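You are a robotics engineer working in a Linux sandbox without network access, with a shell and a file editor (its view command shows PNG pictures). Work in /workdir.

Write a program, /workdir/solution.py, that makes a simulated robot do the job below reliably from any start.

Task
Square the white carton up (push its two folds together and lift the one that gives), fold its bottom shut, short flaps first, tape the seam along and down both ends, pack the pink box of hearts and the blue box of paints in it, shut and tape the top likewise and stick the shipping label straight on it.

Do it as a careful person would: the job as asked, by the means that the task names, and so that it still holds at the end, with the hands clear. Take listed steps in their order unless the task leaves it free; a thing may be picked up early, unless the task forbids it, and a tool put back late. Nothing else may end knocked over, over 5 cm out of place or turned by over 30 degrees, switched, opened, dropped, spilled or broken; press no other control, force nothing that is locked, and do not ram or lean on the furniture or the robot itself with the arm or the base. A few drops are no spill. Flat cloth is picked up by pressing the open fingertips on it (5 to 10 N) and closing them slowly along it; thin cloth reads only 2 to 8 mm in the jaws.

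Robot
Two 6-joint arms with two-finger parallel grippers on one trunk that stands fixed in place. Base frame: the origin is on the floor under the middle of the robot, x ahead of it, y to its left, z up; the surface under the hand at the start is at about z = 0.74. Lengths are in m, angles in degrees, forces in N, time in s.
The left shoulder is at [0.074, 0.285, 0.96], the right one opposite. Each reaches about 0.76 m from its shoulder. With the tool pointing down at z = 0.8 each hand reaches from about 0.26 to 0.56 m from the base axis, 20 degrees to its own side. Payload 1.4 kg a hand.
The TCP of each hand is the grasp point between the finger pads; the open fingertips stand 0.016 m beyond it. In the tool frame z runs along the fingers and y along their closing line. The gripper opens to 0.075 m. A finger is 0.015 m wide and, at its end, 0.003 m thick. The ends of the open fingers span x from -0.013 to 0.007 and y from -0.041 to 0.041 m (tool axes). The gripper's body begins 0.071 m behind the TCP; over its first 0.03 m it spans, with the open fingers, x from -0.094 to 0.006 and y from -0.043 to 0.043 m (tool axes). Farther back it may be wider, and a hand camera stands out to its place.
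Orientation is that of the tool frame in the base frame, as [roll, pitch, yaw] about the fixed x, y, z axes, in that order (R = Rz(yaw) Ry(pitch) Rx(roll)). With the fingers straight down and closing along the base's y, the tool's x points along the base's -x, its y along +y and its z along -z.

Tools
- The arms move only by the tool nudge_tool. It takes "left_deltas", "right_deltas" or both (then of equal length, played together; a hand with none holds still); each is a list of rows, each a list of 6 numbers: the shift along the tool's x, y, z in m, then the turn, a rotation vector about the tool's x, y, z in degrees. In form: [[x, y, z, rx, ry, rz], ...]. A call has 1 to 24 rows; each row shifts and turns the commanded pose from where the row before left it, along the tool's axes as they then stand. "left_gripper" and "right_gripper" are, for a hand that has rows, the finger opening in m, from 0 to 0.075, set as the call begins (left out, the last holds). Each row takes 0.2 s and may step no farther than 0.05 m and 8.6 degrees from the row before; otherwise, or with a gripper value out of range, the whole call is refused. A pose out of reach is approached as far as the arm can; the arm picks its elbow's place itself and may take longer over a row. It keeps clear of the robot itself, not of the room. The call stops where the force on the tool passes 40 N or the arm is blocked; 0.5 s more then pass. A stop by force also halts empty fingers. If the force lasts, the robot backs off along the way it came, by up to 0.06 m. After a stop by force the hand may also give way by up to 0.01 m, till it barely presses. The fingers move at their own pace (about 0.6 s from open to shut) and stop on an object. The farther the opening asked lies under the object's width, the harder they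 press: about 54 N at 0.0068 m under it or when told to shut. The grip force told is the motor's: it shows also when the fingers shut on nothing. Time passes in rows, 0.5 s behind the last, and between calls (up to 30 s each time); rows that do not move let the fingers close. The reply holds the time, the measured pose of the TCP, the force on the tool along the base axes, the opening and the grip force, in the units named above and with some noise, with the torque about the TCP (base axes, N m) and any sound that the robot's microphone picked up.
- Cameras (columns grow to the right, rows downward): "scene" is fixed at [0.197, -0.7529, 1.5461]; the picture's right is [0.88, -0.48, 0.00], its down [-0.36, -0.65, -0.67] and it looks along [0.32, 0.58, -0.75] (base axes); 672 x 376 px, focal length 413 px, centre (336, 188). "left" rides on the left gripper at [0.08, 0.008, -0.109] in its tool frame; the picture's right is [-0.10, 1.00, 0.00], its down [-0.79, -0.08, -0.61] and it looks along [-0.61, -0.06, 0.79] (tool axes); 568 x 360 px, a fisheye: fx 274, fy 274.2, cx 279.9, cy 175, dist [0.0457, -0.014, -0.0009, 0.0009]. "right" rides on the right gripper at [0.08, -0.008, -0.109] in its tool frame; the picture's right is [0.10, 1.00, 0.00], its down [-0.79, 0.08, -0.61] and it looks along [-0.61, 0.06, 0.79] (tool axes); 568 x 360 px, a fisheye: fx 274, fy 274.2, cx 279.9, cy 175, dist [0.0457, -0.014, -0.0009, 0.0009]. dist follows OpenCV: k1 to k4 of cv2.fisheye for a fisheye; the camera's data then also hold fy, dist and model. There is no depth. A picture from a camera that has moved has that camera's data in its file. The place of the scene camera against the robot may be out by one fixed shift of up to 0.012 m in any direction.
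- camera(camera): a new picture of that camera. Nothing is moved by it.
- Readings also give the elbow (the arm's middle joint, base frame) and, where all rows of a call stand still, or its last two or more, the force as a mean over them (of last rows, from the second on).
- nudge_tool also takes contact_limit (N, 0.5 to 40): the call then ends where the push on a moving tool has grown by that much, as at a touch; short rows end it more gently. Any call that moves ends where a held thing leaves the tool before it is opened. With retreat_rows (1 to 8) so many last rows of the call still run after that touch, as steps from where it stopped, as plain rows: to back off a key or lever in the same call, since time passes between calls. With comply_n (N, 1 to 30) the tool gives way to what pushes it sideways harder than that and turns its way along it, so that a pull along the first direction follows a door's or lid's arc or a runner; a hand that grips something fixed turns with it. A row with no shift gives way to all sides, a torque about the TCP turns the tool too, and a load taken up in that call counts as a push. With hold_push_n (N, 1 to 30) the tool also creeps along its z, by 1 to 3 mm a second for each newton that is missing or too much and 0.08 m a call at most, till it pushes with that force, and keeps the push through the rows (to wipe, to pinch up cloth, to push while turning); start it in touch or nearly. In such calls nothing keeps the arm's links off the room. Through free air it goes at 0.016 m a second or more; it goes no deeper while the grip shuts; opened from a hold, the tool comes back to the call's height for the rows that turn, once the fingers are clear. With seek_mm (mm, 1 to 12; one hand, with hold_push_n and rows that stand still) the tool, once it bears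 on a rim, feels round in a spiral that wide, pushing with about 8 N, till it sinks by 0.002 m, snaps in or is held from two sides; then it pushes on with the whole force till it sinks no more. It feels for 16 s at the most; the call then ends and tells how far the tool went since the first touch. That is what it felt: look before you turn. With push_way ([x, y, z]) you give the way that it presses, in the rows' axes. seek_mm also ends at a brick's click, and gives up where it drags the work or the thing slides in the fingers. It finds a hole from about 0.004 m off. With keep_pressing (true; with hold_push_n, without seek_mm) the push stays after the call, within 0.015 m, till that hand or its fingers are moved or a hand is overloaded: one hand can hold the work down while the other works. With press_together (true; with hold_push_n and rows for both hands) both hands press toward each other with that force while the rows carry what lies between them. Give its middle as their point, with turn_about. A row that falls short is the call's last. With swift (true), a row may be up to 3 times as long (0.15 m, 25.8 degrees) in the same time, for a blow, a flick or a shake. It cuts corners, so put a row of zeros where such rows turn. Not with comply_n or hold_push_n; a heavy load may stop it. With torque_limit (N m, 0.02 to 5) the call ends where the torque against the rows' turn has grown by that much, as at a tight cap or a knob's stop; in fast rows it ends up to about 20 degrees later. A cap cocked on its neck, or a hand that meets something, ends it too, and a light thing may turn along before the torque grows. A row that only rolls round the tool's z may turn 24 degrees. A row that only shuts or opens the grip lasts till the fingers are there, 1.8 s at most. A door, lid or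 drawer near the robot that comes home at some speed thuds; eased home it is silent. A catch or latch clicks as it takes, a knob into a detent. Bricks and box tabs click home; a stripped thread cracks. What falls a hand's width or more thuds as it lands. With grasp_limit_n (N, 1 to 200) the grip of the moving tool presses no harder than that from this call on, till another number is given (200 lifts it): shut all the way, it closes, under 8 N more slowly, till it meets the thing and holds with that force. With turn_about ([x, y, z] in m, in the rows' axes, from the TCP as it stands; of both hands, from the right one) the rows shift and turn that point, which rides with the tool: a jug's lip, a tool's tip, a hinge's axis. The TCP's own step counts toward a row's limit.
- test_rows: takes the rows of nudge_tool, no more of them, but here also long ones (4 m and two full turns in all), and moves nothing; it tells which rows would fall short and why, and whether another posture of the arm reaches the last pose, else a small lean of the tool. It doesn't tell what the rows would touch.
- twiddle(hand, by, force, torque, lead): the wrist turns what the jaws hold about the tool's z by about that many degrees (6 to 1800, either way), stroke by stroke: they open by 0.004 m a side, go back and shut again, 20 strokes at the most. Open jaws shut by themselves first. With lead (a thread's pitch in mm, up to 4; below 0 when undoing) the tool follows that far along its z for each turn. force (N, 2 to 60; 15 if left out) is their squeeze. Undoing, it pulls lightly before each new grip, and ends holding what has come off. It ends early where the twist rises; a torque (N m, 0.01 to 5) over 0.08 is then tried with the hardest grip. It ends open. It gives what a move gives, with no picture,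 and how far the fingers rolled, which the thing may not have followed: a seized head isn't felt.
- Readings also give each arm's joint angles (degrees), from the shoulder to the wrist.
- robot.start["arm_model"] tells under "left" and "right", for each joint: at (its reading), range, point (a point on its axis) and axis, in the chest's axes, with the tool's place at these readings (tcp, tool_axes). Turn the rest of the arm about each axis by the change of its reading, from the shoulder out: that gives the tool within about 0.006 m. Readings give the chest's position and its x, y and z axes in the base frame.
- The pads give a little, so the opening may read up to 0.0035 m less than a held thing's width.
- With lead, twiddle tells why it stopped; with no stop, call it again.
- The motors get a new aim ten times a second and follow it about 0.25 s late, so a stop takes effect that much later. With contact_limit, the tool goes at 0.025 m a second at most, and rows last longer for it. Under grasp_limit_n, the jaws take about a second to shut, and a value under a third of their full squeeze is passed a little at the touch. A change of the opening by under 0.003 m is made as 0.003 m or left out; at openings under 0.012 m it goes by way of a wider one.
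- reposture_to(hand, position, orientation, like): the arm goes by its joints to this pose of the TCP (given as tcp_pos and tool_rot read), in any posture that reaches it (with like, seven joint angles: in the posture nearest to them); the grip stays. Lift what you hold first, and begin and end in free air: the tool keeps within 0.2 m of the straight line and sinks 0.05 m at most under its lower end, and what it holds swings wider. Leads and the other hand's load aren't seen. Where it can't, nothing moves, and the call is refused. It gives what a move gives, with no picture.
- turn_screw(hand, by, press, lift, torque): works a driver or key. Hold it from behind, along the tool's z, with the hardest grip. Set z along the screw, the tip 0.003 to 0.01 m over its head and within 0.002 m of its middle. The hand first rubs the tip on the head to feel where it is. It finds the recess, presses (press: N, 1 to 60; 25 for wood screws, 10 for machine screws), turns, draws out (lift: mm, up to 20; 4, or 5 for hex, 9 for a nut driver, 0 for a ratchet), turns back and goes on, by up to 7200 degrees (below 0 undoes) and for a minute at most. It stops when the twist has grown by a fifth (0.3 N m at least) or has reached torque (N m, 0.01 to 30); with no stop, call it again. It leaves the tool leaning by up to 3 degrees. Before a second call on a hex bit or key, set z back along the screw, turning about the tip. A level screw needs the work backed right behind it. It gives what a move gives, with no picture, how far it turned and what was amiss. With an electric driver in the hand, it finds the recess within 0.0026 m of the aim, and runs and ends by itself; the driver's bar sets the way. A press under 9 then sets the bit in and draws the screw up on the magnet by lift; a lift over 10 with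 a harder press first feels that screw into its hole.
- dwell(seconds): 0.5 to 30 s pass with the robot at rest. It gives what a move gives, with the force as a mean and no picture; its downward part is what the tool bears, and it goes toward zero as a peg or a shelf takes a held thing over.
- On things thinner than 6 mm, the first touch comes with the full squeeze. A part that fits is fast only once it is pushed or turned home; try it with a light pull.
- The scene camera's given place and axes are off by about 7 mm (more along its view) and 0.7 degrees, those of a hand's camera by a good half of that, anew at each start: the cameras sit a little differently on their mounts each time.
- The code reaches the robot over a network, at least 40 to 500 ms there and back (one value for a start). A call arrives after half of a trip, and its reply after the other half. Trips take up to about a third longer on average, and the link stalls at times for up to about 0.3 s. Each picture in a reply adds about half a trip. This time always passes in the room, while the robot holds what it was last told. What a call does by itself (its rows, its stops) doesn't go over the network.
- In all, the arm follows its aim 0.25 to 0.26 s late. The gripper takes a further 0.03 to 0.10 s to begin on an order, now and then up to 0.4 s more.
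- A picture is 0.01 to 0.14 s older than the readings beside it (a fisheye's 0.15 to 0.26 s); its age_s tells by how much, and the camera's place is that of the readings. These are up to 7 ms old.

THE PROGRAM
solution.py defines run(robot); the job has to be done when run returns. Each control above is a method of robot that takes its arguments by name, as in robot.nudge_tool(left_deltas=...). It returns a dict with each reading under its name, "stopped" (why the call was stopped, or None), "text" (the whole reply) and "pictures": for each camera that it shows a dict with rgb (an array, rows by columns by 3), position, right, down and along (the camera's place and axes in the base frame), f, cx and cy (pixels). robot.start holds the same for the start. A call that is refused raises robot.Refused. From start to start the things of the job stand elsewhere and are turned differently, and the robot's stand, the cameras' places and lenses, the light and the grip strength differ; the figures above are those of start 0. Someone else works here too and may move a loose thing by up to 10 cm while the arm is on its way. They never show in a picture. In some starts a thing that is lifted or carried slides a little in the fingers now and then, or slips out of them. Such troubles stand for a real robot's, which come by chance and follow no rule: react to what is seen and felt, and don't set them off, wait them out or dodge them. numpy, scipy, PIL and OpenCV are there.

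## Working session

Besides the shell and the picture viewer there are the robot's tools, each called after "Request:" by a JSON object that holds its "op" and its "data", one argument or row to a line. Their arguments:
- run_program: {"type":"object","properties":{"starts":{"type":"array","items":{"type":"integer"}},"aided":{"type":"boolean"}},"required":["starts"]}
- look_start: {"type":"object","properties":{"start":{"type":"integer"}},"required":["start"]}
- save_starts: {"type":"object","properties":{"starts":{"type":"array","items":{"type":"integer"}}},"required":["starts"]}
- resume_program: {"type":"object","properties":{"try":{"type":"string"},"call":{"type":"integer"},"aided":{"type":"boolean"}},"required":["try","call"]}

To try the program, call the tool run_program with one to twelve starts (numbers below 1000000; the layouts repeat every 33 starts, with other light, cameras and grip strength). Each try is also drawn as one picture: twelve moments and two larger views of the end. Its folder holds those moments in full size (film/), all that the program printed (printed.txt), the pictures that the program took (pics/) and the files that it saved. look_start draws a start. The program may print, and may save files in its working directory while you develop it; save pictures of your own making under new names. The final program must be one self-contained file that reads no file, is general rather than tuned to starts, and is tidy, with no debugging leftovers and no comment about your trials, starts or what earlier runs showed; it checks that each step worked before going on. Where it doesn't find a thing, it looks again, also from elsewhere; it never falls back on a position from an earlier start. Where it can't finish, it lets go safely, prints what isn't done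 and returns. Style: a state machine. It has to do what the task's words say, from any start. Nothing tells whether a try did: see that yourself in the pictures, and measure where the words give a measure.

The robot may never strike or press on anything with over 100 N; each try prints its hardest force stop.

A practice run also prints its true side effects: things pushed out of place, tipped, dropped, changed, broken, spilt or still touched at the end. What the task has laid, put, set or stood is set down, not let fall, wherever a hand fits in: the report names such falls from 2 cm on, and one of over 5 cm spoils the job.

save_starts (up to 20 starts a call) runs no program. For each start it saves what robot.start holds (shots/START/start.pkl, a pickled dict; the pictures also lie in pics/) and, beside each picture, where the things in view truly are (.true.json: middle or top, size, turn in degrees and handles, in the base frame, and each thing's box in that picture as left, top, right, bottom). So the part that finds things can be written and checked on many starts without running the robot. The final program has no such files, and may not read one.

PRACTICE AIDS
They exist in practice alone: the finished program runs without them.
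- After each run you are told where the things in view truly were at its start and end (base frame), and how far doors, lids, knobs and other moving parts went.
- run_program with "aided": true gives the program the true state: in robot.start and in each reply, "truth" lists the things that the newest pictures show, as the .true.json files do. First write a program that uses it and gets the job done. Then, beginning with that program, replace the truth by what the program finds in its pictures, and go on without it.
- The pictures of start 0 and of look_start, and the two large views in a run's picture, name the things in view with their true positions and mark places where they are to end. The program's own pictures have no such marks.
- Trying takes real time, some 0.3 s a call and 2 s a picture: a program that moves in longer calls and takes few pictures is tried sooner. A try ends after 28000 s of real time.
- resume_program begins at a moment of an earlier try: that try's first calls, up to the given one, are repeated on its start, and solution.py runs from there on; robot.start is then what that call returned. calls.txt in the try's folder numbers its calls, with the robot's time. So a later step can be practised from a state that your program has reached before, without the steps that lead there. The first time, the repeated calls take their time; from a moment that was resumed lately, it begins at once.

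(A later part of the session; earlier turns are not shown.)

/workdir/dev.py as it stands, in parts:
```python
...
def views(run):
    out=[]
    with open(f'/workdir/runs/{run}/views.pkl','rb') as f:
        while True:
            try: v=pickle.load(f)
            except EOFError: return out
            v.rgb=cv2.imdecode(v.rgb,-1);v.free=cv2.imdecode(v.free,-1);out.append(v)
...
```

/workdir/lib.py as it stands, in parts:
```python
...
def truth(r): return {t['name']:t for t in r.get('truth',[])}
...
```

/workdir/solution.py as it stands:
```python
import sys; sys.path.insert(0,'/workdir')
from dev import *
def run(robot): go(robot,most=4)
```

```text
truly, at the end (base frame, m): white carton middle [0.383, -0.071, 0.861], turned -86.0 degrees; pink box of hearts middle [0.235, 0.186, 0.76], turned 0.0 degrees; white carton inside top [0.454, -0.066, 0.906], turned -86.0 degrees; shipping label middle [0.603, 0.083, 0.815], turned -78.0 degrees; white carton back bottom flap middle [0.496, -0.063, 0.932], turned to 56.5 degrees (shut 90.0, open 0.0); white carton left bottom flap middle [0.45, 0.0, 0.909], turned to 88.8 degrees (shut 90.0, open 0.0); white carton front bottom flap middle [0.417, -0.068, 0.92], turned to 76.7 degrees (shut 90.0, open 0.0); red tape gun middle [0.452, -0.302, 1.013], turned 107.0 degrees; white carton right bottom flap middle [0.459, -0.132, 0.909], turned to 88.7 degrees (shut 90.0, open 0.0); white carton back wall middle [0.526, -0.061, 0.861], turned to 90.1 degrees (shut 90.0, open 0.0); white carton left wall middle [0.448, 0.036, 0.861], turned to 89.9 degrees (shut 90.0, open 0.0); white carton right wall middle [0.462, -0.167, 0.861], turned to 89.9 degrees (shut 90.0, open 0.0); white carton back top flap middle [0.526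, -0.061, 0.775], turned to 0.9 degrees (shut 90.0, open 0.0); white carton left top flap middle [0.448, 0.035, 0.779], turned to 0.8 degrees (shut 90.0, open 0.0); white carton front top flap middle [0.383, -0.071, 0.775], turned to 0.8 degrees (shut 90.0, open 0.0); white carton right top flap middle [0.461, -0.167, 0.779], turned to -0.0 degrees (shut 90.0, open 0.0)
truly, parts that move: white carton left bottom flap turns from 90 (shut) to 0 (open) degrees: 0 at the start, 0 to 114.1 on the way, 88.8 at the end; white carton left wall turns from 90 (shut) to 0 (open) degrees: 2 at the start, 2 to 135 on the way, 89.9 at the end; white carton front bottom flap turns from 90 (shut) to 0 (open) degrees: 0 at the start, -1.9 to 90.3 on the way, 76.7 at the end; white carton back bottom flap turns from 90 (shut) to 0 (open) degrees: 0 at the start, -1.5 to 90.3 on the way, 56.5 at the end; white carton back wall turns from 90 (shut) to 0 (open) degrees: 178 at the start, 45 to 178 on the way, 90.1 at the end; white carton left top flap turns from 90 (shut) to 0 (open) degrees: 0 at the start, 0 to 0.9 on the way, 0.8 at the end; white carton front top flap turns from 90 (shut) to 0 (open) degrees: 0 at the start, -0.1 to 2.8 on the way, 0.8 at the end; white carton right bottom flap turns from 90 (shut) to 0 (open) degrees: -0 at the start, -0 to 120.9 on the way, 88.7 at the end
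take_gun: stopped in row 6 (right hand): the force on the tool passed its limit at 40 N (the readings are from after the stop); the commanded pose is now the measured one
tape: stopped in row 12 (right hand): the arm was blocked; the commanded pose is now the measured one
recover: stopped in row 4 (right hand): the arm was blocked; the commanded pose is now the measured one
recover: stopped in row 4 (right hand): the arm was blocked; the commanded pose is now the measured one

start 56: the program ran to its end; ended at 767 s after 372 calls; force stops 0; side effects: none; picture: runs/101_start56/film.png
truly, at the start (base frame, m): white carton middle [0.438, -0.3, 0.742], turned -63.0 degrees; pink box of hearts middle [0.38, -0.03, 0.76], turned 106.0 degrees; white carton inside top [0.399, -0.321, 0.813], turned -63.0 degrees; blue box of paints middle [0.452, 0.182, 0.757], turned -158.0 degrees; shipping label middle [0.68, -0.022, 0.815], turned -62.0 degrees; white carton left bottom flap middle [0.351, -0.312, 0.748], turned to 0.0 degrees (shut 90.0, open 0.0); white carton left wall middle [0.424, -0.274, 0.748], turned to 2.0 degrees (shut 90.0, open 0.0); white carton front bottom flap middle [0.362, -0.34, 0.742], turned to 0.0 degrees (shut 90.0, open 0.0); white carton left top flap middle [0.498, -0.236, 0.748], turned to 0.0 degrees (shut 90.0, open 0.0); white carton front top flap middle [0.515, -0.261, 0.742], turned to 0.0 degrees (shut 90.0, open 0.0); white carton back bottom flap middle [0.426, -0.464, 0.751], turned to 0.0 degrees (shut 90.0, open 0.0); white carton back wall middle [0.503, -0.425, 0.751], turned to 178.0 degrees (shut 90.0, open 0.0); white carton back top flap middle [0.579, -0.385, 0.751], turned to 0.0 degrees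 (shut 90.0, open 0.0)
truly, at the end (base frame, m): white carton middle [0.368, -0.064, 0.861], turned -88.0 degrees; pink box of hearts middle [0.515, 0.31, 0.76], turned 89.0 degrees; blue box of paints middle [0.379, 0.292, 0.757], turned -90.0 degrees; shipping label middle [0.68, -0.022, 0.815], turned -62.0 degrees; red tape gun middle [0.524, -0.636, 0.769], turned 5.0 degrees; white carton right wall middle [0.443, -0.165, 0.861], turned to 88.8 degrees (shut 90.0, open 0.0); white carton right top flap middle [0.443, -0.165, 0.779], turned to -0.0 degrees (shut 90.0, open 0.0); white carton right bottom flap middle [0.442, -0.129, 0.91], turned to 87.3 degrees (shut 90.0, open 0.0); carton leaflet middle [0.859, -0.337, 0.873], turned -95.0 degrees; white carton left wall middle [0.437, 0.039, 0.861], turned to 88.8 degrees (shut 90.0, open 0.0); white carton back bottom flap middle [0.486, -0.063, 0.937], turned to 45.6 degrees (shut 90.0, open 0.0); white carton back wall middle [0.512, -0.062, 0.861], turned to 91.2 degrees (shut 90.0, open 0.0)
truly, parts that move: white carton left bottom flap turns from 90 (shut) to 0 (open) degrees: 0 at the start, 0 to 112.5 on the way, 87.5 at the end; white carton left wall turns from 90 (shut) to 0 (open) degrees: 2 at the start, 2 to 135 on the way, 88.8 at the end; white carton front bottom flap turns from 90 (shut) to 0 (open) degrees: 0 at the start, -5.1 to 90.3 on the way, 47.7 at the end; white carton left top flap turns from 90 (shut) to 0 (open) degrees: 0 at the start, 0 to 0 on the way, 0 at the end; white carton front top flap turns from 90 (shut) to 0 (open) degrees: 0 at the start, -0.9 to 6 on the way, 1.5 at the end; white carton back bottom flap turns from 90 (shut) to 0 (open) degrees: 0 at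 the start, -1.5 to 90.3 on the way, 45.6 at the end; white carton back wall turns from 90 (shut) to 0 (open) degrees: 178 at the start, 45 to 178 on the way, 91.2 at the end; white carton back top flap turns from 90 (shut) to 0 (open) degrees: 0 at the start, -0.6 to 2.7 on the way, 0.4 at the end
take_gun: the gun does not keep still
take_gun: the gun does not keep still
take_gun: the gun does not keep still
take_gun: the gun does not keep still

start 57: the program ran to its end; ended at 1460 s after 638 calls; force stops 0; side effects: none; picture: runs/101_start57/film.png
truly, at the start (base frame, m): white carton middle [0.51, -0.173, 0.742], turned -95.0 degrees; pink box of hearts middle [0.506, 0.024, 0.76], turned -94.0 degrees; white carton inside top [0.465, -0.169, 0.813], turned -95.0 degrees; blue box of paints middle [0.505, 0.165, 0.757], turned 51.0 degrees; shipping label middle [0.665, 0.065, 0.815], turned -82.0 degrees; white carton left bottom flap middle [0.43, -0.136, 0.748], turned to 0.0 degrees (shut 90.0, open 0.0); white carton front bottom flap middle [0.424, -0.165, 0.742], turned to 0.0 degrees (shut 90.0, open 0.0); white carton back bottom flap middle [0.412, -0.305, 0.751], turned to 0.0 degrees (shut 90.0, open 0.0); white carton left wall middle [0.512, -0.143, 0.748], turned to 2.0 degrees (shut 90.0, open 0.0); white carton right bottom flap middle [0.414, -0.335, 0.744], turned to -0.0 degrees (shut 90.0, open 0.0); white carton back wall middle [0.498, -0.312, 0.751], turned to 178.0 degrees (shut 90.0, open 0.0); white carton left top flap middle [0.595, -0.149, 0.748], turned to 0.0 degrees (shut 90.0, open 0.0); white carton front top flap middle [0.596, -0.18, 0.742], turned to 0.0 degrees (shut 90.0, open 0.0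); white carton back top flap middle [0.584, -0.319, 0.751], turned to 0.0 degrees (shut 90.0, open 0.0)
truly, at the end (base frame, m): white carton middle [0.519, -0.071, 0.792], turned -84.0 degrees; shipping label middle [0.477, 0.107, 0.74], turned 143.0 degrees; white carton left top flap middle [0.441, -0.012, 0.839], turned to 89.7 degrees (shut 90.0, open 0.0); white carton front top flap middle [0.483, -0.074, 0.843], turned to 90.1 degrees (shut 90.0, open 0.0); white carton back top flap middle [0.411, -0.081, 0.843], turned to 90.0 degrees (shut 90.0, open 0.0); white carton left wall middle [0.437, 0.024, 0.792], turned to 89.8 degrees (shut 90.0, open 0.0); white carton right top flap middle [0.454, -0.144, 0.839], turned to 89.7 degrees (shut 90.0, open 0.0); white carton back wall middle [0.376, -0.085, 0.793], turned to 90.2 degrees (shut 90.0, open 0.0); white carton right wall middle [0.457, -0.179, 0.792], turned to 89.8 degrees (shut 90.0, open 0.0); red tape gun middle [0.373, -0.485, 0.769], turned 63.0 degrees; label feeder middle [0.698, 0.069, 0.777], turned -82.0 degrees; carton leaflet middle [0.822, -0.247, 0.873], turned -104.0 degrees
truly, parts that move: white carton left bottom flap turns from 90 (shut) to 0 (open) degrees: 0 at the start, 0 to 127.7 on the way, 89.7 at the end; white carton front bottom flap turns from 90 (shut) to 0 (open) degrees: 0 at the start, -0.1 to 90.3 on the way, 89.9 at the end; white carton back bottom flap turns from 90 (shut) to 0 (open) degrees: 0 at the start, -0.3 to 90.3 on the way, 89.9 at the end; white carton left wall turns from 90 (shut) to 0 (open) degrees: 2 at the start, 2 to 135 on the way, 89.8 at the end; white carton right bottom flap turns from 90 (shut) to 0 (open) degrees: -0 at the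 start, -0 to 122.6 on the way, 89.7 at the end; white carton back wall turns from 90 (shut) to 0 (open) degrees: 178 at the start, 45 to 178 on the way, 90.2 at the end; white carton left top flap turns from 90 (shut) to 0 (open) degrees: 0 at the start, 0 to 102.9 on the way, 89.7 at the end; white carton front top flap turns from 90 (shut) to 0 (open) degrees: 0 at the start, -0.5 to 90.3 on the way, 90.1 at the end
Tape at the bottom, on the right wall, the seam and the left wall: [0.061 0.199 0.059] m
Tape at the top, on the right wall, the seam and the left wall: [0.08  0.199 0.08 ] m
peel_label: the label has stayed on its feeder
peel_label: the label was not found
peel_label: the label was not found
peel_label: the label was not found

start 58: the program ran to its end; ended at 222 s after 148 calls; force stops 0; side effects: none; picture: runs/101_start58/film.png
truly, at the start (base frame, m): pink box of hearts middle [0.334, -0.01, 0.76], turned -48.0 degrees; white carton inside top [0.354, -0.189, 0.813], turned -119.0 degrees; blue box of paints middle [0.386, 0.13, 0.757], turned 165.0 degrees; shipping label middle [0.563, 0.115, 0.815], turned -90.0 degrees; white carton left wall middle [0.408, -0.184, 0.748], turned to 2.0 degrees (shut 90.0, open 0.0); white carton back wall middle [0.326, -0.333, 0.751], turned to 178.0 degrees (shut 90.0, open 0.0); white carton front bottom flap middle [0.318, -0.169, 0.742], turned to 0.0 degrees (shut 90.0, open 0.0); white carton left bottom flap middle [0.335, -0.144, 0.748], turned to 0.0 degrees (shut 90.0, open 0.0); white carton left top flap middle [0.48, -0.224, 0.748], turned to 0.0 degrees (shut 90.0, open 0.0); white carton front top flap middle [0.469, -0.252, 0.742], turned to 0.0 degrees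 (shut 90.0, open 0.0); white carton back bottom flap middle [0.25, -0.292, 0.751], turned to 0.0 degrees (shut 90.0, open 0.0); white carton back top flap middle [0.402, -0.375, 0.751], turned to 0.0 degrees (shut 90.0, open 0.0); white carton right wall middle [0.312, -0.36, 0.744], turned to 2.0 degrees (shut 90.0, open 0.0); white carton right bottom flap middle [0.239, -0.32, 0.744], turned to -0.0 degrees (shut 90.0, open 0.0); white carton right top flap middle [0.384, -0.399, 0.744], turned to -0.0 degrees (shut 90.0, open 0.0); red tape gun middle [0.429, -0.574, 0.769], turned 7.0 degrees
truly, at the end (base frame, m): pink box of hearts middle [0.334, -0.01, 0.76], turned -48.0 degrees; white carton inside top [0.354, -0.189, 0.813], turned -119.0 degrees; blue box of paints middle [0.386, 0.13, 0.757], turned 165.0 degrees; shipping label middle [0.563, 0.115, 0.815], turned -90.0 degrees; red tape gun middle [0.429, -0.574, 0.769], turned 7.0 degrees; label feeder middle [0.596, 0.115, 0.777], turned -90.0 degrees; white carton right top flap middle [0.384, -0.399, 0.744], turned to -0.0 degrees (shut 90.0, open 0.0); white carton back top flap middle [0.402, -0.375, 0.751], turned to 0.0 degrees (shut 90.0, open 0.0); white carton right wall middle [0.312, -0.36, 0.744], turned to 2.0 degrees (shut 90.0, open 0.0); white carton back wall middle [0.326, -0.333, 0.751], turned to 178.0 degrees (shut 90.0, open 0.0); white carton right bottom flap middle [0.239, -0.32, 0.744], turned to -0.0 degrees (shut 90.0, open 0.0); white carton back bottom flap middle [0.25, -0.292, 0.751], turned to 0.0 degrees (shut 90.0, open 0.0); white carton front top flap middle [0.469, -0.252, 0.742], turned to 0.0 degrees (shut 90.0, open 0.0); white carton left bottom flap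 middle [0.335, -0.144, 0.748], turned to 0.0 degrees (shut 90.0, open 0.0); white carton left top flap middle [0.48, -0.224, 0.748], turned to 0.0 degrees (shut 90.0, open 0.0); white carton left wall middle [0.408, -0.184, 0.748], turned to 2.0 degrees (shut 90.0, open 0.0)
truly, parts that move: white carton left wall turns from 90 (shut) to 0 (open) degrees: 2 at the start, 2 to 2 on the way, 2 at the end; white carton back wall turns from 90 (shut) to 0 (open) degrees: 178 at the start, 178 to 178 on the way, 178 at the end; white carton front bottom flap turns from 90 (shut) to 0 (open) degrees: 0 at the start, 0 to 0 on the way, 0 at the end; white carton left bottom flap turns from 90 (shut) to 0 (open) degrees: 0 at the start, 0 to 0 on the way, 0 at the end; white carton left top flap turns from 90 (shut) to 0 (open) degrees: 0 at the start, 0 to 0 on the way, 0 at the end; white carton front top flap turns from 90 (shut) to 0 (open) degrees: 0 at the start, 0 to 0 on the way, 0 at the end; white carton back bottom flap turns from 90 (shut) to 0 (open) degrees: 0 at the start, 0 to 0 on the way, 0 at the end; white carton back top flap turns from 90 (shut) to 0 (open) degrees: 0 at the start, 0 to 0 on the way, 0 at the end
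survey: the scene camera could not be calibrated
survey: the scene camera could not be calibrated
survey: the scene camera could not be calibrated
survey: the scene camera could not be calibrated

start 59: the program ran to its end; ended at 1667 s after 755 calls; force stops 0; side effects: none; picture: runs/101_start59/film.png
truly, at the start (base frame, m): pink box of hearts middle [0.408, 0.065, 0.76], turned 106.0 degrees; white carton inside top [0.494, -0.108, 0.813], turned -116.0 degrees; blue box of paints middle [0.413, 0.247, 0.757], turned -79.0 degrees; shipping label middle [0.559, 0.266, 0.815], turned -117.0 degrees; white carton back bottom flap middle [0.394, -0.215, 0.751], turned to 0.0 degrees (shut 90.0, open 0.0); white carton front bottom flap middle [0.456, -0.089, 0.742], turned to 0.0 degrees (shut 90.0, open 0.0); white carton left bottom flap middle [0.473, -0.064, 0.748], turned to 0.0 degrees (shut 90.0, open 0.0); white carton right bottom flap middle [0.384, -0.243, 0.744], turned to -0.0 degrees (shut 90.0, open 0.0); white carton back wall middle [0.472, -0.253, 0.751], turned to 178.0 degrees (shut 90.0, open 0.0); white carton left wall middle [0.547, -0.1, 0.748], turned to 2.0 degrees (shut 90.0, open 0.0); white carton right wall middle [0.458, -0.28, 0.744], turned to 2.0 degrees (shut 90.0, open 0.0); label feeder middle [0.589, 0.251, 0.777], turned -117.0 degrees; white carton back top flap middle [0.549, -0.291, 0.751], turned to 0.0 degrees (shut 90.0, open 0.0); white carton front top flap middle [0.611, -0.165, 0.742], turned to 0.0 degrees (shut 90.0, open 0.0); white carton left top flap middle [0.621, -0.137, 0.748], turned to 0.0 degrees (shut 90.0, open 0.0); white carton right top flap middle [0.532, -0.316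, 0.744], turned to -0.0 degrees (shut 90.0, open 0.0)
truly, at the end (base frame, m): shipping label middle [0.567, 0.287, 0.815], turned -155.0 degrees; label feeder middle [0.589, 0.252, 0.777], turned -117.0 degrees; white carton right top flap middle [0.456, -0.157, 0.839], turned to 89.8 degrees (shut 90.0, open 0.0); white carton right wall middle [0.46, -0.192, 0.792], turned to 89.8 degrees (shut 90.0, open 0.0); red tape gun middle [0.368, -0.53, 0.769], turned 65.0 degrees; white carton back top flap middle [0.413, -0.095, 0.843], turned to 90.1 degrees (shut 90.0, open 0.0); white carton back wall middle [0.378, -0.099, 0.792], turned to 90.2 degrees (shut 90.0, open 0.0); white carton front top flap middle [0.485, -0.087, 0.843], turned to 90.2 degrees (shut 90.0, open 0.0); white carton left wall middle [0.438, 0.01, 0.792], turned to 89.8 degrees (shut 90.0, open 0.0)
truly, parts that move: white carton back bottom flap turns from 90 (shut) to 0 (open) degrees: 0 at the start, -1.5 to 90.3 on the way, 90 at the end; white carton front bottom flap turns from 90 (shut) to 0 (open) degrees: 0 at the start, -3.7 to 90.3 on the way, 90 at the end; white carton left bottom flap turns from 90 (shut) to 0 (open) degrees: 0 at the start, 0 to 112 on the way, 89.7 at the end; white carton right bottom flap turns from 90 (shut) to 0 (open) degrees: -0 at the start, -0.2 to 123.4 on the way, 89.7 at the end; white carton back wall turns from 90 (shut) to 0 (open) degrees: 178 at the start, 45 to 178 on the way, 90.2 at the end; white carton left wall turns from 90 (shut) to 0 (open) degrees: 2 at the start, 2 to 135 on the way, 89.8 at the end; white carton right wall turns from 90 (shut) to 0 (open) degrees: 2 at the start, 2 to 135 on the way, 89.8 at the end; white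 carton back top flap turns from 90 (shut) to 0 (open) degrees: 0 at the start, -1.7 to 90.3 on the way, 90.1 at the end
Tape at the bottom, on the right wall, the seam and the left wall: [0.064 0.199 0.058] m
Tape at the top, on the right wall, the seam and the left wall: [0.08  0.199 0.08 ] m
peel_label: the label does not keep still
peel_label: the label does not keep still
peel_label: the label does not keep still
peel_label: the label does not keep still

start 68: the program ran to its end; ended at 1350 s after 695 calls; force stops 0; side effects: none; picture: runs/101_start68/film.png
truly, at the start (base frame, m): white carton middle [0.477, -0.194, 0.742], turned -58.0 degrees; pink box of hearts middle [0.447, 0.044, 0.76], turned 173.0 degrees; white carton inside top [0.439, -0.218, 0.813], turned -58.0 degrees; blue box of paints middle [0.518, 0.235, 0.757], turned -123.0 degrees; shipping label middle [0.607, -0.002, 0.815], turned -60.0 degrees; white carton left bottom flap middle [0.391, -0.212, 0.748], turned to 0.0 degrees (shut 90.0, open 0.0); white carton front bottom flap middle [0.404, -0.24, 0.742], turned to 0.0 degrees (shut 90.0, open 0.0); white carton left wall middle [0.461, -0.168, 0.748], turned to 2.0 degrees (shut 90.0, open 0.0); white carton back bottom flap middle [0.478, -0.358, 0.751], turned to 0.0 degrees (shut 90.0, open 0.0); white carton left top flap middle [0.531, -0.125, 0.748], turned to 0.0 degrees (shut 90.0, open 0.0); white carton back wall middle [0.551, -0.313, 0.751], turned to 178.0 degrees (shut 90.0, open 0.0); white carton front top flap middle [0.55, -0.148, 0.742], turned to 0.0 degrees (shut 90.0, open 0.0); white carton back top flap middle [0.624, -0.267, 0.751], turned to 0.0 degrees (shut 90.0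, open 0.0); label feeder middle [0.635, 0.014, 0.777], turned -60.0 degrees
truly, at the end (base frame, m): white carton middle [0.478, -0.139, 0.793], turned -87.0 degrees; shipping label middle [0.477, 0.05, 0.74], turned -145.0 degrees; white carton right top flap middle [0.41, -0.21, 0.839], turned to 89.8 degrees (shut 90.0, open 0.0); white carton right wall middle [0.412, -0.245, 0.792], turned to 89.9 degrees (shut 90.0, open 0.0); label feeder middle [0.635, 0.014, 0.777], turned -60.0 degrees; white carton back top flap middle [0.37, -0.146, 0.843], turned to 90.0 degrees (shut 90.0, open 0.0); red tape gun middle [0.424, -0.461, 0.769], turned 57.0 degrees; white carton front top flap middle [0.442, -0.142, 0.843], turned to 90.1 degrees (shut 90.0, open 0.0); white carton back wall middle [0.334, -0.148, 0.792], turned to 90.1 degrees (shut 90.0, open 0.0); white carton left top flap middle [0.402, -0.078, 0.839], turned to 89.8 degrees (shut 90.0, open 0.0); white carton left wall middle [0.4, -0.042, 0.792], turned to 89.9 degrees (shut 90.0, open 0.0)
truly, parts that move: white carton left bottom flap turns from 90 (shut) to 0 (open) degrees: 0 at the start, 0 to 124.8 on the way, 89.7 at the end; white carton front bottom flap turns from 90 (shut) to 0 (open) degrees: 0 at the start, -0.1 to 90.3 on the way, 89.9 at the end; white carton left wall turns from 90 (shut) to 0 (open) degrees: 2 at the start, 2 to 135 on the way, 89.9 at the end; white carton back bottom flap turns from 90 (shut) to 0 (open) degrees: 0 at the start, 0 to 90.3 on the way, 89.9 at the end; white carton left top flap turns from 90 (shut) to 0 (open) degrees: 0 at the start, 0 to 102.8 on the way, 89.8 at the end; white carton back wall turns from 90 (shut) to 0 (open) degrees: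 178 at the start, 45 to 178 on the way, 90.1 at the end; white carton front top flap turns from 90 (shut) to 0 (open) degrees: 0 at the start, -0.7 to 90.3 on the way, 90.1 at the end; white carton back top flap turns from 90 (shut) to 0 (open) degrees: 0 at the start, -0.8 to 90.3 on the way, 90 at the end
Tape at the bottom, on the right wall, the seam and the left wall: [0.056 0.199 0.061] m
Tape at the top, on the right wall, the seam and the left wall: [0.08  0.199 0.08 ] m
peel_label: the label has stayed on its feeder
peel_label: the label was not found
peel_label: the label was not found
peel_label: the label was not found
```

```bash
cd /workdir; for s in 49 54 57 68 59 48; do echo "#### $s"; n=$(grep -m1 "^== .* peel_label" runs/101_start$s/log.txt | sed 's/== #\([0-9]*\).*/\1/'); [ $s = 68 ] && n=$((n+14)); ./lg $n $((n+21)) 101_start$s | grep -v "fit card\|look_again\|tumble" | sed 's/|.* L/ L/; s/ t[0-9]* z/ z/' | cut -c1-130 | awk '/SETBACK|lay_label/{print; exit} {print}'; done
```

```text
#### 49
== #513 1008s peel_label
#514 peel:2517 r e[-6 0 -3] 1d F[0 0 0] R3 g75  L637 70 815 y-90 z[0.814,0.816]
   fit white ll s0.98 [641,71,0] +- [1.0,0.7,1.2]
   fit white ll s0.98 [641,71,0] +- [1.0,0.7,1.2]
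#519 peel:2525 l e[-2 1 -1] 1d F[3 -1 -1] R2 g30  L637 70 815 y-90 z[0.814,0.816]
   fit white slr s0.93 [643,67,0] +- [1.2,0.7,1.4]
   fit white slr s0.93 [643,67,0] +- [1.2,0.7,1.4]
#523 peel:2530 l e[-3 -1 -1] 0d F[4 -1 -2] R3 g30  L637 70 815 y-90 z[0.814,0.816]
#524 peel:2530 l e[-2 0 -2] 1d F[5 -1 -3] R3 g30  L637 70 815 y-90 z[0.814,0.816]
#525 peel:2531 l e[2 -1 3] 1d F[2 -1 -1] R4 g30  L637 70 815 y-90 z[0.814,0.816]
#526 peel:2531 l e[2 1 3] 1d F[3 -1 -2] R1 g30  L637 70 815 y-90 z[0.814,0.816]
#527 peel:2532 l e[1 1 8] 1d F[9 -3 -5] R3 g0  L640 70 823 y-89 z[0.815,0.832]
#528 peel:2536 l e[2 0 -1] 1d F[-1 1 0] R3 g0  L637 70 823 y-90 z[0.815,0.832]
#529 peel:2536 l e[1 1 -6] 0d F[-2 1 1] R3 g0  L630 74 828 y-90 z[0.815,0.841]
#530 peel:2536 l e[1 3 -5] 1d F[-2 1 1] R4 g0  L616 75 841 y-89 z[0.815,0.868]
#531 peel:2536 l e[2 3 -5] 0d F[-3 1 1] R3 g0  L603 76 878 y-90 z[0.847,0.908]
== #532 1041s lay_label
#### 54
== #517 975s peel_label
#519 peel:2517 r e[-4 0 -1] 1d F[0 0 0] R1 g75  L683 155 815 y-104 z[0.814,0.816]
   fit white ll s0.98 [684,166,-13] +- [1.0,0.7,1.2]
   fit white ll s0.98 [683,166,-13] +- [1.0,0.7,1.2]
#525 peel:2525 l e[-5 4 -7] 1d F[3 -1 0] R2 g30  L683 155 815 y-104 z[0.814,0.816]
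   fit white slr s0.54 [670,155,-76] +- [1.2,1.3,1.9]
   fit white slr s0.84 [682,157,-12] +- [0.9,0.9,1.5]
#529 peel:2530 l e[-1 2 1] 0d F[2 -1 0] R4 g30 0 L683 155 815 y-104 z[0.814,0.816]
#530 peel:2530 l e[0 2 0] 1d F[3 -1 -1] R4 g30 0 L683 155 815 y-104 z[0.814,0.816]
#531 peel:2531 l e[-1 1 -1] 0d F[3 -1 -1] R4 g30 0 L683 155 815 y-104 z[0.814,0.816]
#532 peel:2531 l e[0 0 0] 0d F[3 -1 0] R3 g30 0 L683 155 815 y-104 z[0.814,0.816]
#533 peel:2532 l e[1 0 1] 0d F[3 -1 -1] R4 g0 0 L684 155 819 y-104 z[0.815,0.824]
#534 peel:2536 l e[-2 0 -8] 1d F[2 -1 0] R4 g0 0 L677 155 820 y-104 z[0.815,0.824]
#535 peel:2536 l e[-3 1 -10] 1d F[4 -2 -1] R3 g0 0 L669 156 826 y-104 z[0.815,0.837]
#536 peel:2536 l e[-4 -1 -11] 1d F[1 0 0] R3 g0 0 L655 158 841 y-104 z[0.82,0.861]
#537 peel:2536 l e[-2 -1 -9] 1d F[1 -1 0] R3 g0 0 L647 159 883 y-104 z[0.862,0.903]
!! SETBACK Setback the label has stayed on its feeder [('peel_label',2781)]
#### 57
== #523 1169s peel_label
#525 peel:2517 r e[-2 -1 -1] 1d F[0 0 0] R3 g75  L665 65 815 y-82 z[0.814,0.816]
   fit white ll s0.99 [649,68,8] +- [1.2,0.7,1.3]
   fit white ll s0.99 [649,68,8] +- [1.2,0.7,1.3]
#530 peel:2525 l e[-2 0 -5] 1d F[1 0 0] R3 g30  L665 65 815 y-82 z[0.814,0.816]
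   fit white slr s0.92 [655,66,8] +- [0.9,0.7,1.3]
   fit white slr s0.92 [655,66,8] +- [0.9,0.7,1.3]
#534 peel:2530 l e[-1 -1 0] 1d F[0 0 0] R3 g30  L665 65 815 y-82 z[0.814,0.816]
#535 peel:2530 l e[0 -1 0] 0d F[1 0 0] R0 g30  L665 65 815 y-82 z[0.814,0.816]
#536 peel:2531 l e[-1 -1 1] 0d F[2 0 -1] R3 g30  L665 65 815 y-82 z[0.814,0.816]
#537 peel:2531 l e[-1 0 -1] 0d F[4 -1 -2] R3 g30  L665 65 815 y-82 z[0.814,0.816]
#538 peel:2532 l e[3 0 8] 1d F[5 -2 -3] R1 g0  L668 64 822 y-81 z[0.815,0.829]
#539 peel:2536 l e[1 0 -1] 1d F[3 -1 -2] R3 g0  L663 66 822 y-81 z[0.815,0.829]
#540 peel:2536 l e[-1 4 -9] 1d F[-1 0 1] R4 g0  L655 70 825 y-81 z[0.815,0.836]
#541 peel:2536 l e[0 3 -9] 1d F[-2 1 1] R3 g0  L642 68 838 y-81 z[0.815,0.861]
#542 peel:2536 l e[1 3 -9] 1d F[-3 1 1] R4 g0  L630 66 874 y-81 z[0.847,0.902]
!! SETBACK Setback the label has stayed on its feeder [('peel_label',2781)]
#### 68
== #579 1108s peel_label
#580 peel:2517 r e[-3 1 -1] 1d F[0 0 0] R4 g0  L607 -2 815 y-60 z[0.814,0.816]
   fit white ll s0.37 [593,10,58] +- [1.3,1.2,1.8]
   fit white ll s0.95 [604,-2,30] +- [0.8,0.8,1.4]
#586 peel:2525 l e[-1 1 -1] 0d F[2 -1 -1] R3 g30  L607 -2 815 y-60 z[0.814,0.816]
   fit white slr s0.98 [602,-5,30] +- [0.8,0.6,1.0]
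   fit white slr s0.98 [602,-5,29] +- [0.8,0.6,1.0]
#590 peel:2530 l e[-2 -1 1] 1d F[1 0 -1] R4 g30  L607 -2 815 y-60 z[0.814,0.816]
#591 peel:2530 l e[0 -1 2] 0d F[3 -1 -1] R2 g30  L607 -2 815 y-60 z[0.814,0.816]
#592 peel:2531 l e[-1 -1 1] 0d F[3 -1 -1] R4 g30  L607 -2 815 y-60 z[0.814,0.816]
#593 peel:2531 l e[-1 1 0] 0d F[4 -1 -2] R3 g30  L607 -2 815 y-60 z[0.814,0.816]
#594 peel:2532 l e[1 1 6] 2d F[7 -3 -3] R6 g0  L608 -2 821 y-60 z[0.815,0.826]
#595 peel:2536 l e[1 3 -2] 1d F[3 -2 -2] R6 g0  L605 0 822 y-60 z[0.815,0.828]
#596 peel:2536 l e[0 5 -10] 1d F[1 -1 -1] R4 g0  L599 0 825 y-60 z[0.815,0.835]
#597 peel:2536 l e[0 5 -10] 1d F[1 -1 0] R4 g0  L587 -7 838 y-60 z[0.815,0.86]
#598 peel:2536 l e[0 5 -9] 1d F[1 -1 -1] R4 g0  L577 -13 877 y-60 z[0.853,0.901]
!! SETBACK Setback the label has stayed on its feeder [('peel_label',2781)]
#### 59
== #526 1108s peel_label
#528 peel:2517 r e[1 0 -2] 1d F[-1 0 1] R3 g75  L567 287 815 y-155 z[0.815,0.816]
   fit white ll s0.99 [561,294,-64] +- [0.7,0.8,1.2]
   fit white ll s0.33 [553,273,-25] +- [1.5,1.3,2.2]
#533 peel:2525 l e[0 5 -3] 2d F[2 -1 1] R6 g30  L567 287 815 y-155 z[0.815,0.816]
   fit white sl s0.00 [433,286,45] +- [8.0,8.0,6.0]
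   fit white sl s1.00 [552,305,-65] +- [2.5,3.9,3.2]
   fit white sll s0.89 [558,295,-64] +- [1.1,1.2,1.9]
   fit white sll s0.92 [558,295,-64] +- [1.1,1.2,1.8]
   fit white ll s0.81 [557,301,-64] +- [0.8,1.2,1.2]
   fit white ll s0.99 [559,297,-64] +- [0.7,0.8,1.2]
#542 peel:2525 l e[-5 3 1] 2d F[5 -1 0] R7 g30  L567 287 815 y-155 z[0.815,0.816]
   fit white sl s0.13 [428,279,43] +- [6.0,6.2,5.9]
   fit white sl s1.00 [552,302,-64] +- [2.2,3.6,3.0]
   fit white sll s0.99 [557,295,-63] +- [1.1,1.1,1.9]
   fit white sll s0.99 [557,295,-63] +- [1.1,1.1,1.9]
#### 48
== #583 1049s peel_label
#585 peel:2517 r e[-1 1 2] 1d F[0 0 -2] R3 g75  L702 46 815 y-66 z[0.814,0.816]
   fit white ll s1.00 [698,50,24] +- [1.0,0.7,1.2]
   fit white ll s1.00 [698,50,23] +- [1.0,0.7,1.2]
#590 peel:2525 l e[3 1 3] 0d F[-4 1 1] R2 g30  L702 46 815 y-66 z[0.814,0.816]
   fit white slr s0.57 [684,49,71] +- [1.2,1.1,1.7]
   fit white slr s0.94 [684,46,23] +- [1.2,0.8,1.3]
   fit white ll s0.99 [696,52,24] +- [0.9,0.7,1.2]
   fit white ll s0.99 [696,51,23] +- [0.9,0.7,1.2]
#598 peel:2525 l e[2 0 1] 0d F[-2 1 1] R2 g30  L702 46 815 y-66 z[0.814,0.816]
   fit white slr s0.61 [680,52,73] +- [1.1,1.1,1.7]
   fit white slr s0.94 [684,46,23] +- [1.2,0.8,1.3]
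```

```bash
cd /workdir && ./sm 101 | grep -A3 "start5[256]" | cut -c1-330; n=$(grep -m1 "^== .* take_gun" runs/101_start56/log.txt | sed 's/== #\([0-9]*\).*/\1/'); ./lg $n $((n+24)) 101_start56 | sed 's/BW=.*//' | cut -c1-100; python3 - <<'EOF'
from dev import *
last=None
for v in views('101_start59'):
    t=v.truth.get('shipping label')
    if t and (last is None or t['centre']!=last): last=t['centre'];print(v.n,t['centre'],t['yaw'])
    elif t: k=v.n
    if t and v.n<330: print(v.n,end=' ')
EOF
```

```text
## runs/101_start52
0:survey 65:place_sheet 80:place_sheet 80:open_sheet 107:square_up 125:square_up 125:stand_up 145:place_carton 163:fold_short_flaps 185:place_carton 202:fold_long_flaps 220:press_long_flaps 
!! SETBACK Setback a hand fell short of its way [('press_long_flaps', 2705), ('press_long_flaps', 2311), ('travel', 657), ('move', 542), ('after_stop', 566)]
221:recover 234:press_long_flaps 
--
## runs/101_start55
0:survey 64:place_sheet 77:place_sheet 77:open_sheet 112:square_up 130:square_up 130:stand_up 149:place_carton 166:fold_short_flaps 188:fold_long_flaps 205:press_long_flaps 216:take_gun 
!! SETBACK Setback stopped in row 6 (right hand): the force on the tool passed its limit at 40 N (the readings are from after the stop); the commanded pose is now the measured one [('take_gun', 2719), ('turn_round', 1849), ('pick', 1692), ('hover', 1705), ('tr
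223:recover 233:take_gun 252:take_gun 271:tape 
--
## runs/101_start56
0:survey 67:place_sheet 78:place_sheet 91:place_sheet 91:open_sheet 119:square_up 137:square_up 137:stand_up 157:fold_short_flaps 179:fold_long_flaps 197:place_carton 215:press_long_flaps 226:take_gun 
!! SETBACK Setback the gun does not keep still [('take_gun', 2719), ('turn_round', 1849), ('pick', 1696)]
248:recover 256:take_gun 
   fit card slr s0.87 [443,-68,-90,92,82,88,45,43] +- [0.3,0.9,0.2,0.8]
== #226 404s close_carton
   leeway 2.82 slant 12 pitch 85 hold [ 0.005 -0.005  0.003] [ 0.39 -0.26 -0.88]
== #226 404s take_gun
#227 turn_round:1848 l e[1 -1 -4] 1d F[-2 -1 2] R3 g0 
#228 hover:1705 r e[-4 -1 0] 1d F[0 1 -1] R5 g60  |368 -64 861 y-88 t90
   fit red sr s0.98 [487,-686,14] +- [2.6,0.8,0.6]
   fit red sr s0.96 [487,-686,15] +- [2.5,0.8,0.6]
#231 look_again:1541 r e[-7 2 -4] 1d F[0 0 1] R4 g75 Rb=87 |368 -64 861 y-88 t90
   fit red srr s0.98 [481,-687,15] +- [0.6,0.4,0.4]
   fit red srr s0.97 [481,-687,15] +- [0.6,0.4,0.4]
#233 hover:1705 r e[-4 0 2] 1d F[0 1 -1] R7 g60  |368 -64 861 y-88 t90
   fit red sr s0.98 [485,-687,14] +- [2.5,0.8,0.6]
   fit red sr s0.96 [485,-687,14] +- [2.5,0.8,0.6]
#236 look_again:1541 r e[-3 4 -2] 1d F[0 0 0] R3 g75  |368 -64 861 y-88 t90
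   fit red srr s0.92 [483,-687,14] +- [0.8,0.4,0.4]
   fit red srr s0.93 [483,-687,14] +- [0.8,0.4,0.4]
#238 hover:1705 r e[-3 -1 2] 0d F[1 0 -1] R7 g60  |368 -64 861 y-88 t90
   fit red sr s0.89 [489,-684,15] +- [2.5,0.8,0.5]
   fit red sr s0.89 [489,-684,15] +- [2.5,0.8,0.5]
#242 look_again:1541 r e[-6 1 0] 1d F[0 0 0] R2 g75 Rb=87 |368 -64 861 y-88 t90
   fit red srr s0.92 [482,-686,15] +- [0.7,0.4,0.4]
   fit red srr s0.92 [482,-686,15] +- [0.7,0.4,0.4]
#244 hover:1705 r e[-4 1 1] 0d F[0 1 -1] R5 g60  |368 -64 861 y-88 t90
   fit red sr s0.98 [487,-686,14] +- [2.5,0.8,0.6]
   fit red sr s0.96 [487,-686,14] +- [2.5,0.8,0.6]
#247 look_again:1541 r e[-2 1 1] 0d F[0 0 -1] R5 g75 Rb=87 |368 -64 861 y-88 t90
   fit red srr s0.97 [485,-686,14] +- [0.6,0.5,0.5]
   fit red srr s0.97 [485,-686,14] +- [0.6,0.5,0.5]
!! SETBACK Setback the gun does not keep still [('take_gun',2719),('turn_round',1849),('pick',1696)]
== #248 462s recover
#249 draw_back:579 l e[1 -1 0] 0d F[0 0 0] R1 g24 r e[-1 0 0] 0d F[0 0 0] R2 g75 Rb=87 |368 -64 861 
#250 468s recover:2836 l e[0 0 -1] 0d F[0 0 1] R3 g24 r e[-2 0 1] 0d F[0 0 -1] R3 g75 
2 [0.559, 0.266, 0.815] -117.0
2 3 5 6 8 9 11 12 14 15 17 18 20 21 23 24 26 27 28 31 32 45 46 49 50 63 64 66 67 74 75 77 78 79 86 87 88 90 91 92 112 113 114 130 [0.567, 0.287, 0.815] -155.0
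130 132 150 151 152 172 173 174 190 191 200 201 202 205 206 219 220 231 232 233 288 289 290 293 295 296 298 301 313 314 315 
```

```bash
cd /workdir && sed -n 128,195p src/i_opening.py; ./lg 112 131 101_start59 | grep -v "fit " | sed 's/|.*//' | cut -c1-120
```

```text
    def lift_fold(self):
        """Pushes the two folds together and lifts the right one. Gives the tube, or None if the sheet has moved."""
        rig, tilt = self.rig, 22
        for _ in range(3):
            place = self.scene.places['sheet']
            tube = Carton('lying', np.r_[place - (WIDTH / 2) * heading(place[2]), 25, ALL_UP])
            u, stop = tube.u, self.stop(tube, 38, 0.007)
            poke = Aim(at_height(tube.at(HALF_LENGTH + WIDTH + 0.012), TABLE + 0.02 * sin(tilt)),
                       tool(place[2] + 180, tilt), FRONT_CORNER)
            rig.travel(stop.by(0.04 * Z), poke.by(0.04 * Z), jaws={'left': 0, 'right': 0.06})
            if self.scene.still_at('sheet', place, 0.004, rig.arms.values()):
                break
            if not self.sheet_lies_well():
                return None
        else:
            raise Setback('the flat carton does not keep still')
        stop, poke = self.set_down(left=stop, right=poke)
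        rig.move(right=poke.by(0.001 * Z), gain=0)
        rig.move(stop.pushing(-3 * Z), poke.by(0.001 * Z - 0.02 * u).pushing(-2 * u), gain=0.3, step=0.01)
        rig.move(stop.pushing(5 * u - 3 * Z), self.right.aim.pushing(-8 * u, u), gain=0.3, times=2)
        hinge = self.right.point(FRONT_CORNER) - SPAN * u
        self.scene.forget('sheet')
        self.scene.note_carton(tube)
        for angle, push in ((3, 10), (5, 14), (7, 18), (11, 19), (18, 17), (28, 12), (42, 7), (58, 4), (76, 2.5)):
            outward, onward = cos(angle) * u + sin(angle) * Z, cos(angle) * Z - sin(angle) * u
            rig.move(stop.pushing(max(push * cos(angle) - 2, 0) * u - 3 * Z),
                     Aim(hinge + SPAN * outward, poke.R, poke.at, 0.7 * onward - push * outward, outward),
                     gain=0.4, step=0.012, angle=3)
        rig.move(stop, [replace(poke, p=hinge + radius * (cos(angle) * u + sin(angle) * Z))
                        for angle, radius in ((58, SPAN), (40, SPAN + 0.01), (32, SPAN + 0.05))], free=True)
        rig.move(left=stop.by(0.03 * Z - 0.02 * u), free=True)
        return tube

    def over_bend(self, tube):
        """Leans the tube over so far that it springs back square. The right jaws straddle its upper corner."""
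        rig, u, start = self.rig, tube.u, tube.state[3]
        hinge, gap, tilt = at_height(tube.at(HALF_LENGTH - CARD / 2), TABLE + CARD / 2), 0.05, 30

        def corner(angle, out=0.0, press=0.0):
            behind = gap * (cos(tilt) + sin(tilt) * cos(max(angle, 60)) / sin(max(angle, 60)))
            p = hinge + SPAN * (cos(angle) * u + sin(angle) * Z) + (CARD / 2 + out - behind) * u
            return Aim(p + (0.006 * (press == 0) + out) * Z, tool(tube.state[2] + 180, tilt, 90), TIP + gap / 2 * Y,
                       -press * Z)

        stop = self.stop(tube, 50, 0.006)
        rig.travel(stop.by(0.04 * Z - 0.02 * u), corner(start, 0.035), jaws={'left': 0, 'right': gap})
        stop = self.set_down(left=stop)[0].pushing(-3 * Z)
        rig.move(right=corner(start, 0.008))
        for angles in np.array_split(np.linspace(start, 108, 12), 3):
            rig.move(right=[corner(angle) for angle in angles], gain=0.5, step=0.015)
        rig.move(right=corner(110, press=3), gain=0.3)
        rig.move(left=[stop.pushing(ZERO).by(0.006 * Z - 0.012 * u), stop.pushing(ZERO).by(0.03 * Z - 0.12 * u)],
                 free=True)
        for angle in (120, 130, 137):
            rig.move(right=corner(angle, press=3), gain=0.4, step=0.012)
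        rig.move(right=[corner(angle) for angle in (125, 110, 95, 80)] + [corner(76, 0.04)], free=True, step=0.02)
        return replace(tube, state=np.r_[tube.state[:3], 84, ALL_UP])

    def suited(self, arm, middles, axes, poses):
        """Poses of the clamp, changed as little as an arm needs on a way; they turn the carton just as far."""
        def changed(first_dip, last_dip, splay, roll):
            dips = np.linspace(first_dip, last_dip, len(poses))
            return poses + np.c_[dips, np.full(len(poses), splay), roll - dips]

        def cost(change):
            aims = [clamp(arm.side, middles[k], axes[k], *pose) for k, pose in enumerate(changed(*change))
                    if k in (0, 1, len(poses) // 2, len(poses) - 2, len(poses) - 1)]
== #114 193s square_up
#115 over_bend:2115 l e[1 0 -1] 0d F[0 1 1] R3 g0 r e[-1 -1 -4] 0d F[0 0 1] R3 g50 BW=153 
#116 set_down:2065 l e[-5 -2 -4] 1d F[0 2 1] R2 g0 BW=153 
#117 set_down:2065 l e[1 0 1] 1d F[0 1 1] R2 g0 BW=153 
#118 set_down:2066 l e[0 0 1] 0d F[0 1 1] R4 g0 BW=153 
#119 set_down:2067 l e[0 0 -1] 0d F[0 1 -2] R6 g0 BW=153 
#120 over_bend:2117 r e[-2 -1 -1] 1d F[0 0 0] R2 g50 BW=156 
#121 over_bend:2119 r e[-2 -18 -5] 4d F[1 6 -2] R6 g51 BW=141 
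#122 over_bend:2119 r e[-2 -6 12] 1d F[1 7 -4] R10 g50 BW=108 
#123 over_bend:2119 r e[0 16 -2] 2d F[0 -1 1] R3 g50 BW=68 
#124 over_bend:2120 r e[1 12 2] 3d F[-1 -2 -2] R7 g51 BW=68 
#125 over_bend:2121 l e[3 1 0] 1d F[-1 -1 -1] R4 g0 BW=69 
#126 over_bend:2124 r e[0 6 5] 2d F[0 0 -5] R5 g51 BW=62 
#127 over_bend:2124 r e[1 7 5] 2d F[0 0 -5] R5 g51 BW=52 
#128 over_bend:2124 r e[-1 2 6] 1d F[0 0 -6] R7 g50 L40/4 BW=45 
#129 over_bend:2125 r e[-3 2 -4] 0d F[0 -2 2] R2 g50 BW=96 
```

```bash
cd /workdir && ./lg 215 280 101_start55 | grep -v "fit \|look_again" | sed 's/BW=[0-9]* //' | cut -c1-210 | head -48
```

```text
== #216 371s close_carton
   leeway 2.46 slant 6 pitch 84 hold [-0.046  0.01   0.003] [ 0.43 -0.29 -0.86]
== #216 371s take_gun
#217 turn_round:1848 l e[11 -4 -5] 1d F[-5 -1 6] R3 g0 Bb=46 Fb=48 Lb=87 Rb=87 Ft=2 |383 -70 861 y-86 t90
#218 hover:1705 r e[164 57 -56] 22d F[-37 -13 41] R13 g61 L189/19 Rb=87 |383 -70 861 y-86 t90
#221 hover:1705 r e[172 25 -57] 25d F[-51 -4 51] R11 g60 L190/27 Rb=87 |383 -70 861 y-86 t90
#223 hover:1705 r e[239 12 -48] 32d F[2 1 -1] R5 g60 L256/25  |383 -70 861 y-86 t90 >> ['stopped in row 6 (right hand): the force on the tool passed its limit at 40 N (the rea
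!! SETBACK Setback stopped in row 6 (right hand): the force on the tool passed its limit at 40 N (the readings are from after the stop); the commanded pose is now the measured
== #223 401s recover
#224 draw_back:579 l e[0 0 0] 0d F[0 0 0] R1 g24 r e[-5 0 -1] 1d F[1 0 -1] R6 g60  |383 -70 861 y-86 t90
#225 step_clear:596 r e[-23 3 -15] 4d F[4 0 -4] R4 g60 Rb=87 |383 -70 861 y-86 t90
#226 step_clear:596 r e[-15 -3 -7] 4d F[4 -1 -3] R3 g60 Rb=87 |383 -70 861 y-86 t90
#227 409s recover:2836 l e[-3 -1 -4] 1d F[0 0 2] R4 g24 r e[-10 -2 6] 4d F[4 -1 -4] R3 g60 Bb=46 Fb=48 Lb=87 Rb=87 Ft=2 |383 -70 861 y-86 t90
== #233 420s close_carton
   leeway 2.16 slant 3 pitch 85 hold [-0.041 -0.004  0.003] [ 0.44 -0.18 -0.88]
== #233 420s take_gun
#235 turn_round:1848 l e[0 -2 0] 0d F[0 0 -1] R2 g75 Bb=46 Fb=48 Lb=87 Rb=87 Ft=2 |383 -70 861 y-86 t90
#236 hover:1705 r e[-11 -6 13] 2d F[3 -1 -7] R1 g60  |383 -70 861 y-86 t90
#239 go:1683 r e[-23 10 3] 5d F[3 -1 -3] R2 g60  |383 -70 861 y-86 t90
#240 go:1683 r e[-8 4 1] 1d F[3 -1 -4] R2 g60  |383 -70 861 y-86 t90
#241 go:1683 r e[3 -4 3] 1d F[3 -1 -5] R4 g60  |383 -70 861 y-86 t90
#242 seize:1712 r e[4 -4 3] 1d F[3 -1 -5] R5 g22  |383 -70 861 y-86 t90
#243 go:1683 r e[-10 2 4] 3d F[2 -1 -3] R6 g22 H[-56 26 13][37 8 0]  |383 -70 861 y-86 t90
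#244 put:1728 r e[-19 4 2] 4d F[3 -1 -2] R6 g22 H[-55 11 13][37 -6 -1] Rb=87 |383 -70 861 y-86 t90
#245 go:1683 r e[-21 7 4] 4d F[4 -1 -4] R3 g22 H[-56 11 12][37 -6 -3] Rb=87 |383 -70 861 y-86 t90
#246 go:1683 r e[0 -3 4] 0d F[3 -1 -5] R4 g22 H[-55 12 12][37 -5 -2]  |383 -70 861 y-86 t90
#247 go:1683 r e[-3 3 5] 1d F[4 -2 -10] R8 g22 H[-56 12 11][36 -5 -2] Rb=87 |383 -70 861 y-86 t90
#248 go:1683 r e[-2 3 3] 0d F[3 -2 -8] R7 g22 Rb=87 |383 -70 861 y-86 t90
#249 let_go:1725 r e[-1 0 1] 0d F[3 -1 -6] R2 g60  |383 -70 861 y-86 t90
#250 go:1683 r e[-9 2 6] 3d F[2 -2 -4] R1 g60 Rb=87 |383 -70 861 y-86 t90
== #252 456s take_gun
#253 clasp:2325 r e[-6 -4 6] 4d F[3 -1 -2] R2 g60 Bb=46 Fb=48 Rb=87 Ft=2 |383 -70 861 y-86 t90
#255 clasp:2326 l e[-3 -2 -1] 0d F[0 1 1] R6 g75 Bb=46 Fb=48 Lb=87 Rb=87 Ft=2 |383 -70 861 y-86 t90
#256 clasp:2327 l e[-2 1 -6] 1d F[0 0 0] R5 g75 Bb=46 Fb=48 Lb=87 Rb=87 Ft=2 |383 -70 861 y-86 t90
#257 clasp:2327 l e[-1 1 -1] 0d F[0 0 1] R2 g75 Bb=46 Fb=48 Lb=87 Rb=87 Ft=2 |383 -70 861 y-86 t90
#258 clasp:2328 l e[-1 0 1] 0d F[0 0 -3] R6 g75 Bb=59 Fb=58 Lb=88 Rb=88 Ft=2 |382 -70 861 y-86 t90
#259 clasp:2330 l e[1 -1 2] 0d F[0 0 -5] R8 g60 L50/3 Bb=72 Fb=74 Lb=89 Rb=88 Ft=2 |382 -70 861 y-86 t90
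#260 clasp:2330 l e[1 -1 1] 1d F[-1 1 -8] R10 g44 L69/5 Bb=90 Fb=90 Lb=90 Rb=90 Ft=2 |382 -70 861 y-86 t90
#261 clasp:2331 l e[1 -2 5] 1d F[-1 1 -10] R15 g44 L81/5 Bb=90 Fb=90 Lb=90 Rb=90 Ft=2 |382 -70 861 y-86 t90
#262 clasp:2331 l e[1 -1 5] 1d F[-1 1 -11] R14 g44 L80/7 Bb=90 Fb=90 Lb=90 Rb=90 Ft=2 |382 -70 861 y-86 t90
#263 hover:1705 r e[-21 7 4] 4d F[5 0 -8] R1 g60 Bb=90 Fb=90 Lb=90 Rb=90 Ft=2 |382 -70 861 y-86 t90
#267 go:1683 r e[-19 11 10] 4d F[5 0 -10] R6 g60 Bb=90 Fb=90 Lb=90 Rb=90 Ft=2 |382 -70 861 y-86 t90
#268 go:1683 r e[2 -1 0] 2d F[4 0 -10] R2 g60 Bb=90 Fb=90 Lb=90 Rb=90 Ft=2 |382 -70 861 y-86 t90
#269 go:1683 r e[-7 -2 -2] 2d F[5 0 -9] R4 g60 Bb=90 Fb=90 Lb=90 Rb=90 Ft=2 |382 -70 861 y-86 t90
#270 seize:1712 r e[-6 -4 -1] 2d F[5 0 -8] R3 g34 Bb=90 Fb=90 Lb=90 Rb=90 Ft=2 |382 -70 861 y-86 t90
#271 go:1683 r e[-12 3 6] 4d F[4 -1 -5] R5 g34 H[67 6 -20][-22 6 12] Bb=90 Fb=90 Lb=90 Rb=90 Ft=2 |382 -70 861 y-86 t90
== #271 490s tape
#273 up_right_wall:2397 r e[-16 -5 -2] 5d F[3 2 -6] R3 g34 L52/16 H[54 5 -12][-36 6 19] Bb=87 Fb=87 Lb=90 Rb=90 |382 -70 861 y-86 t90 >> ['stopped in row 10 (right hand)
```

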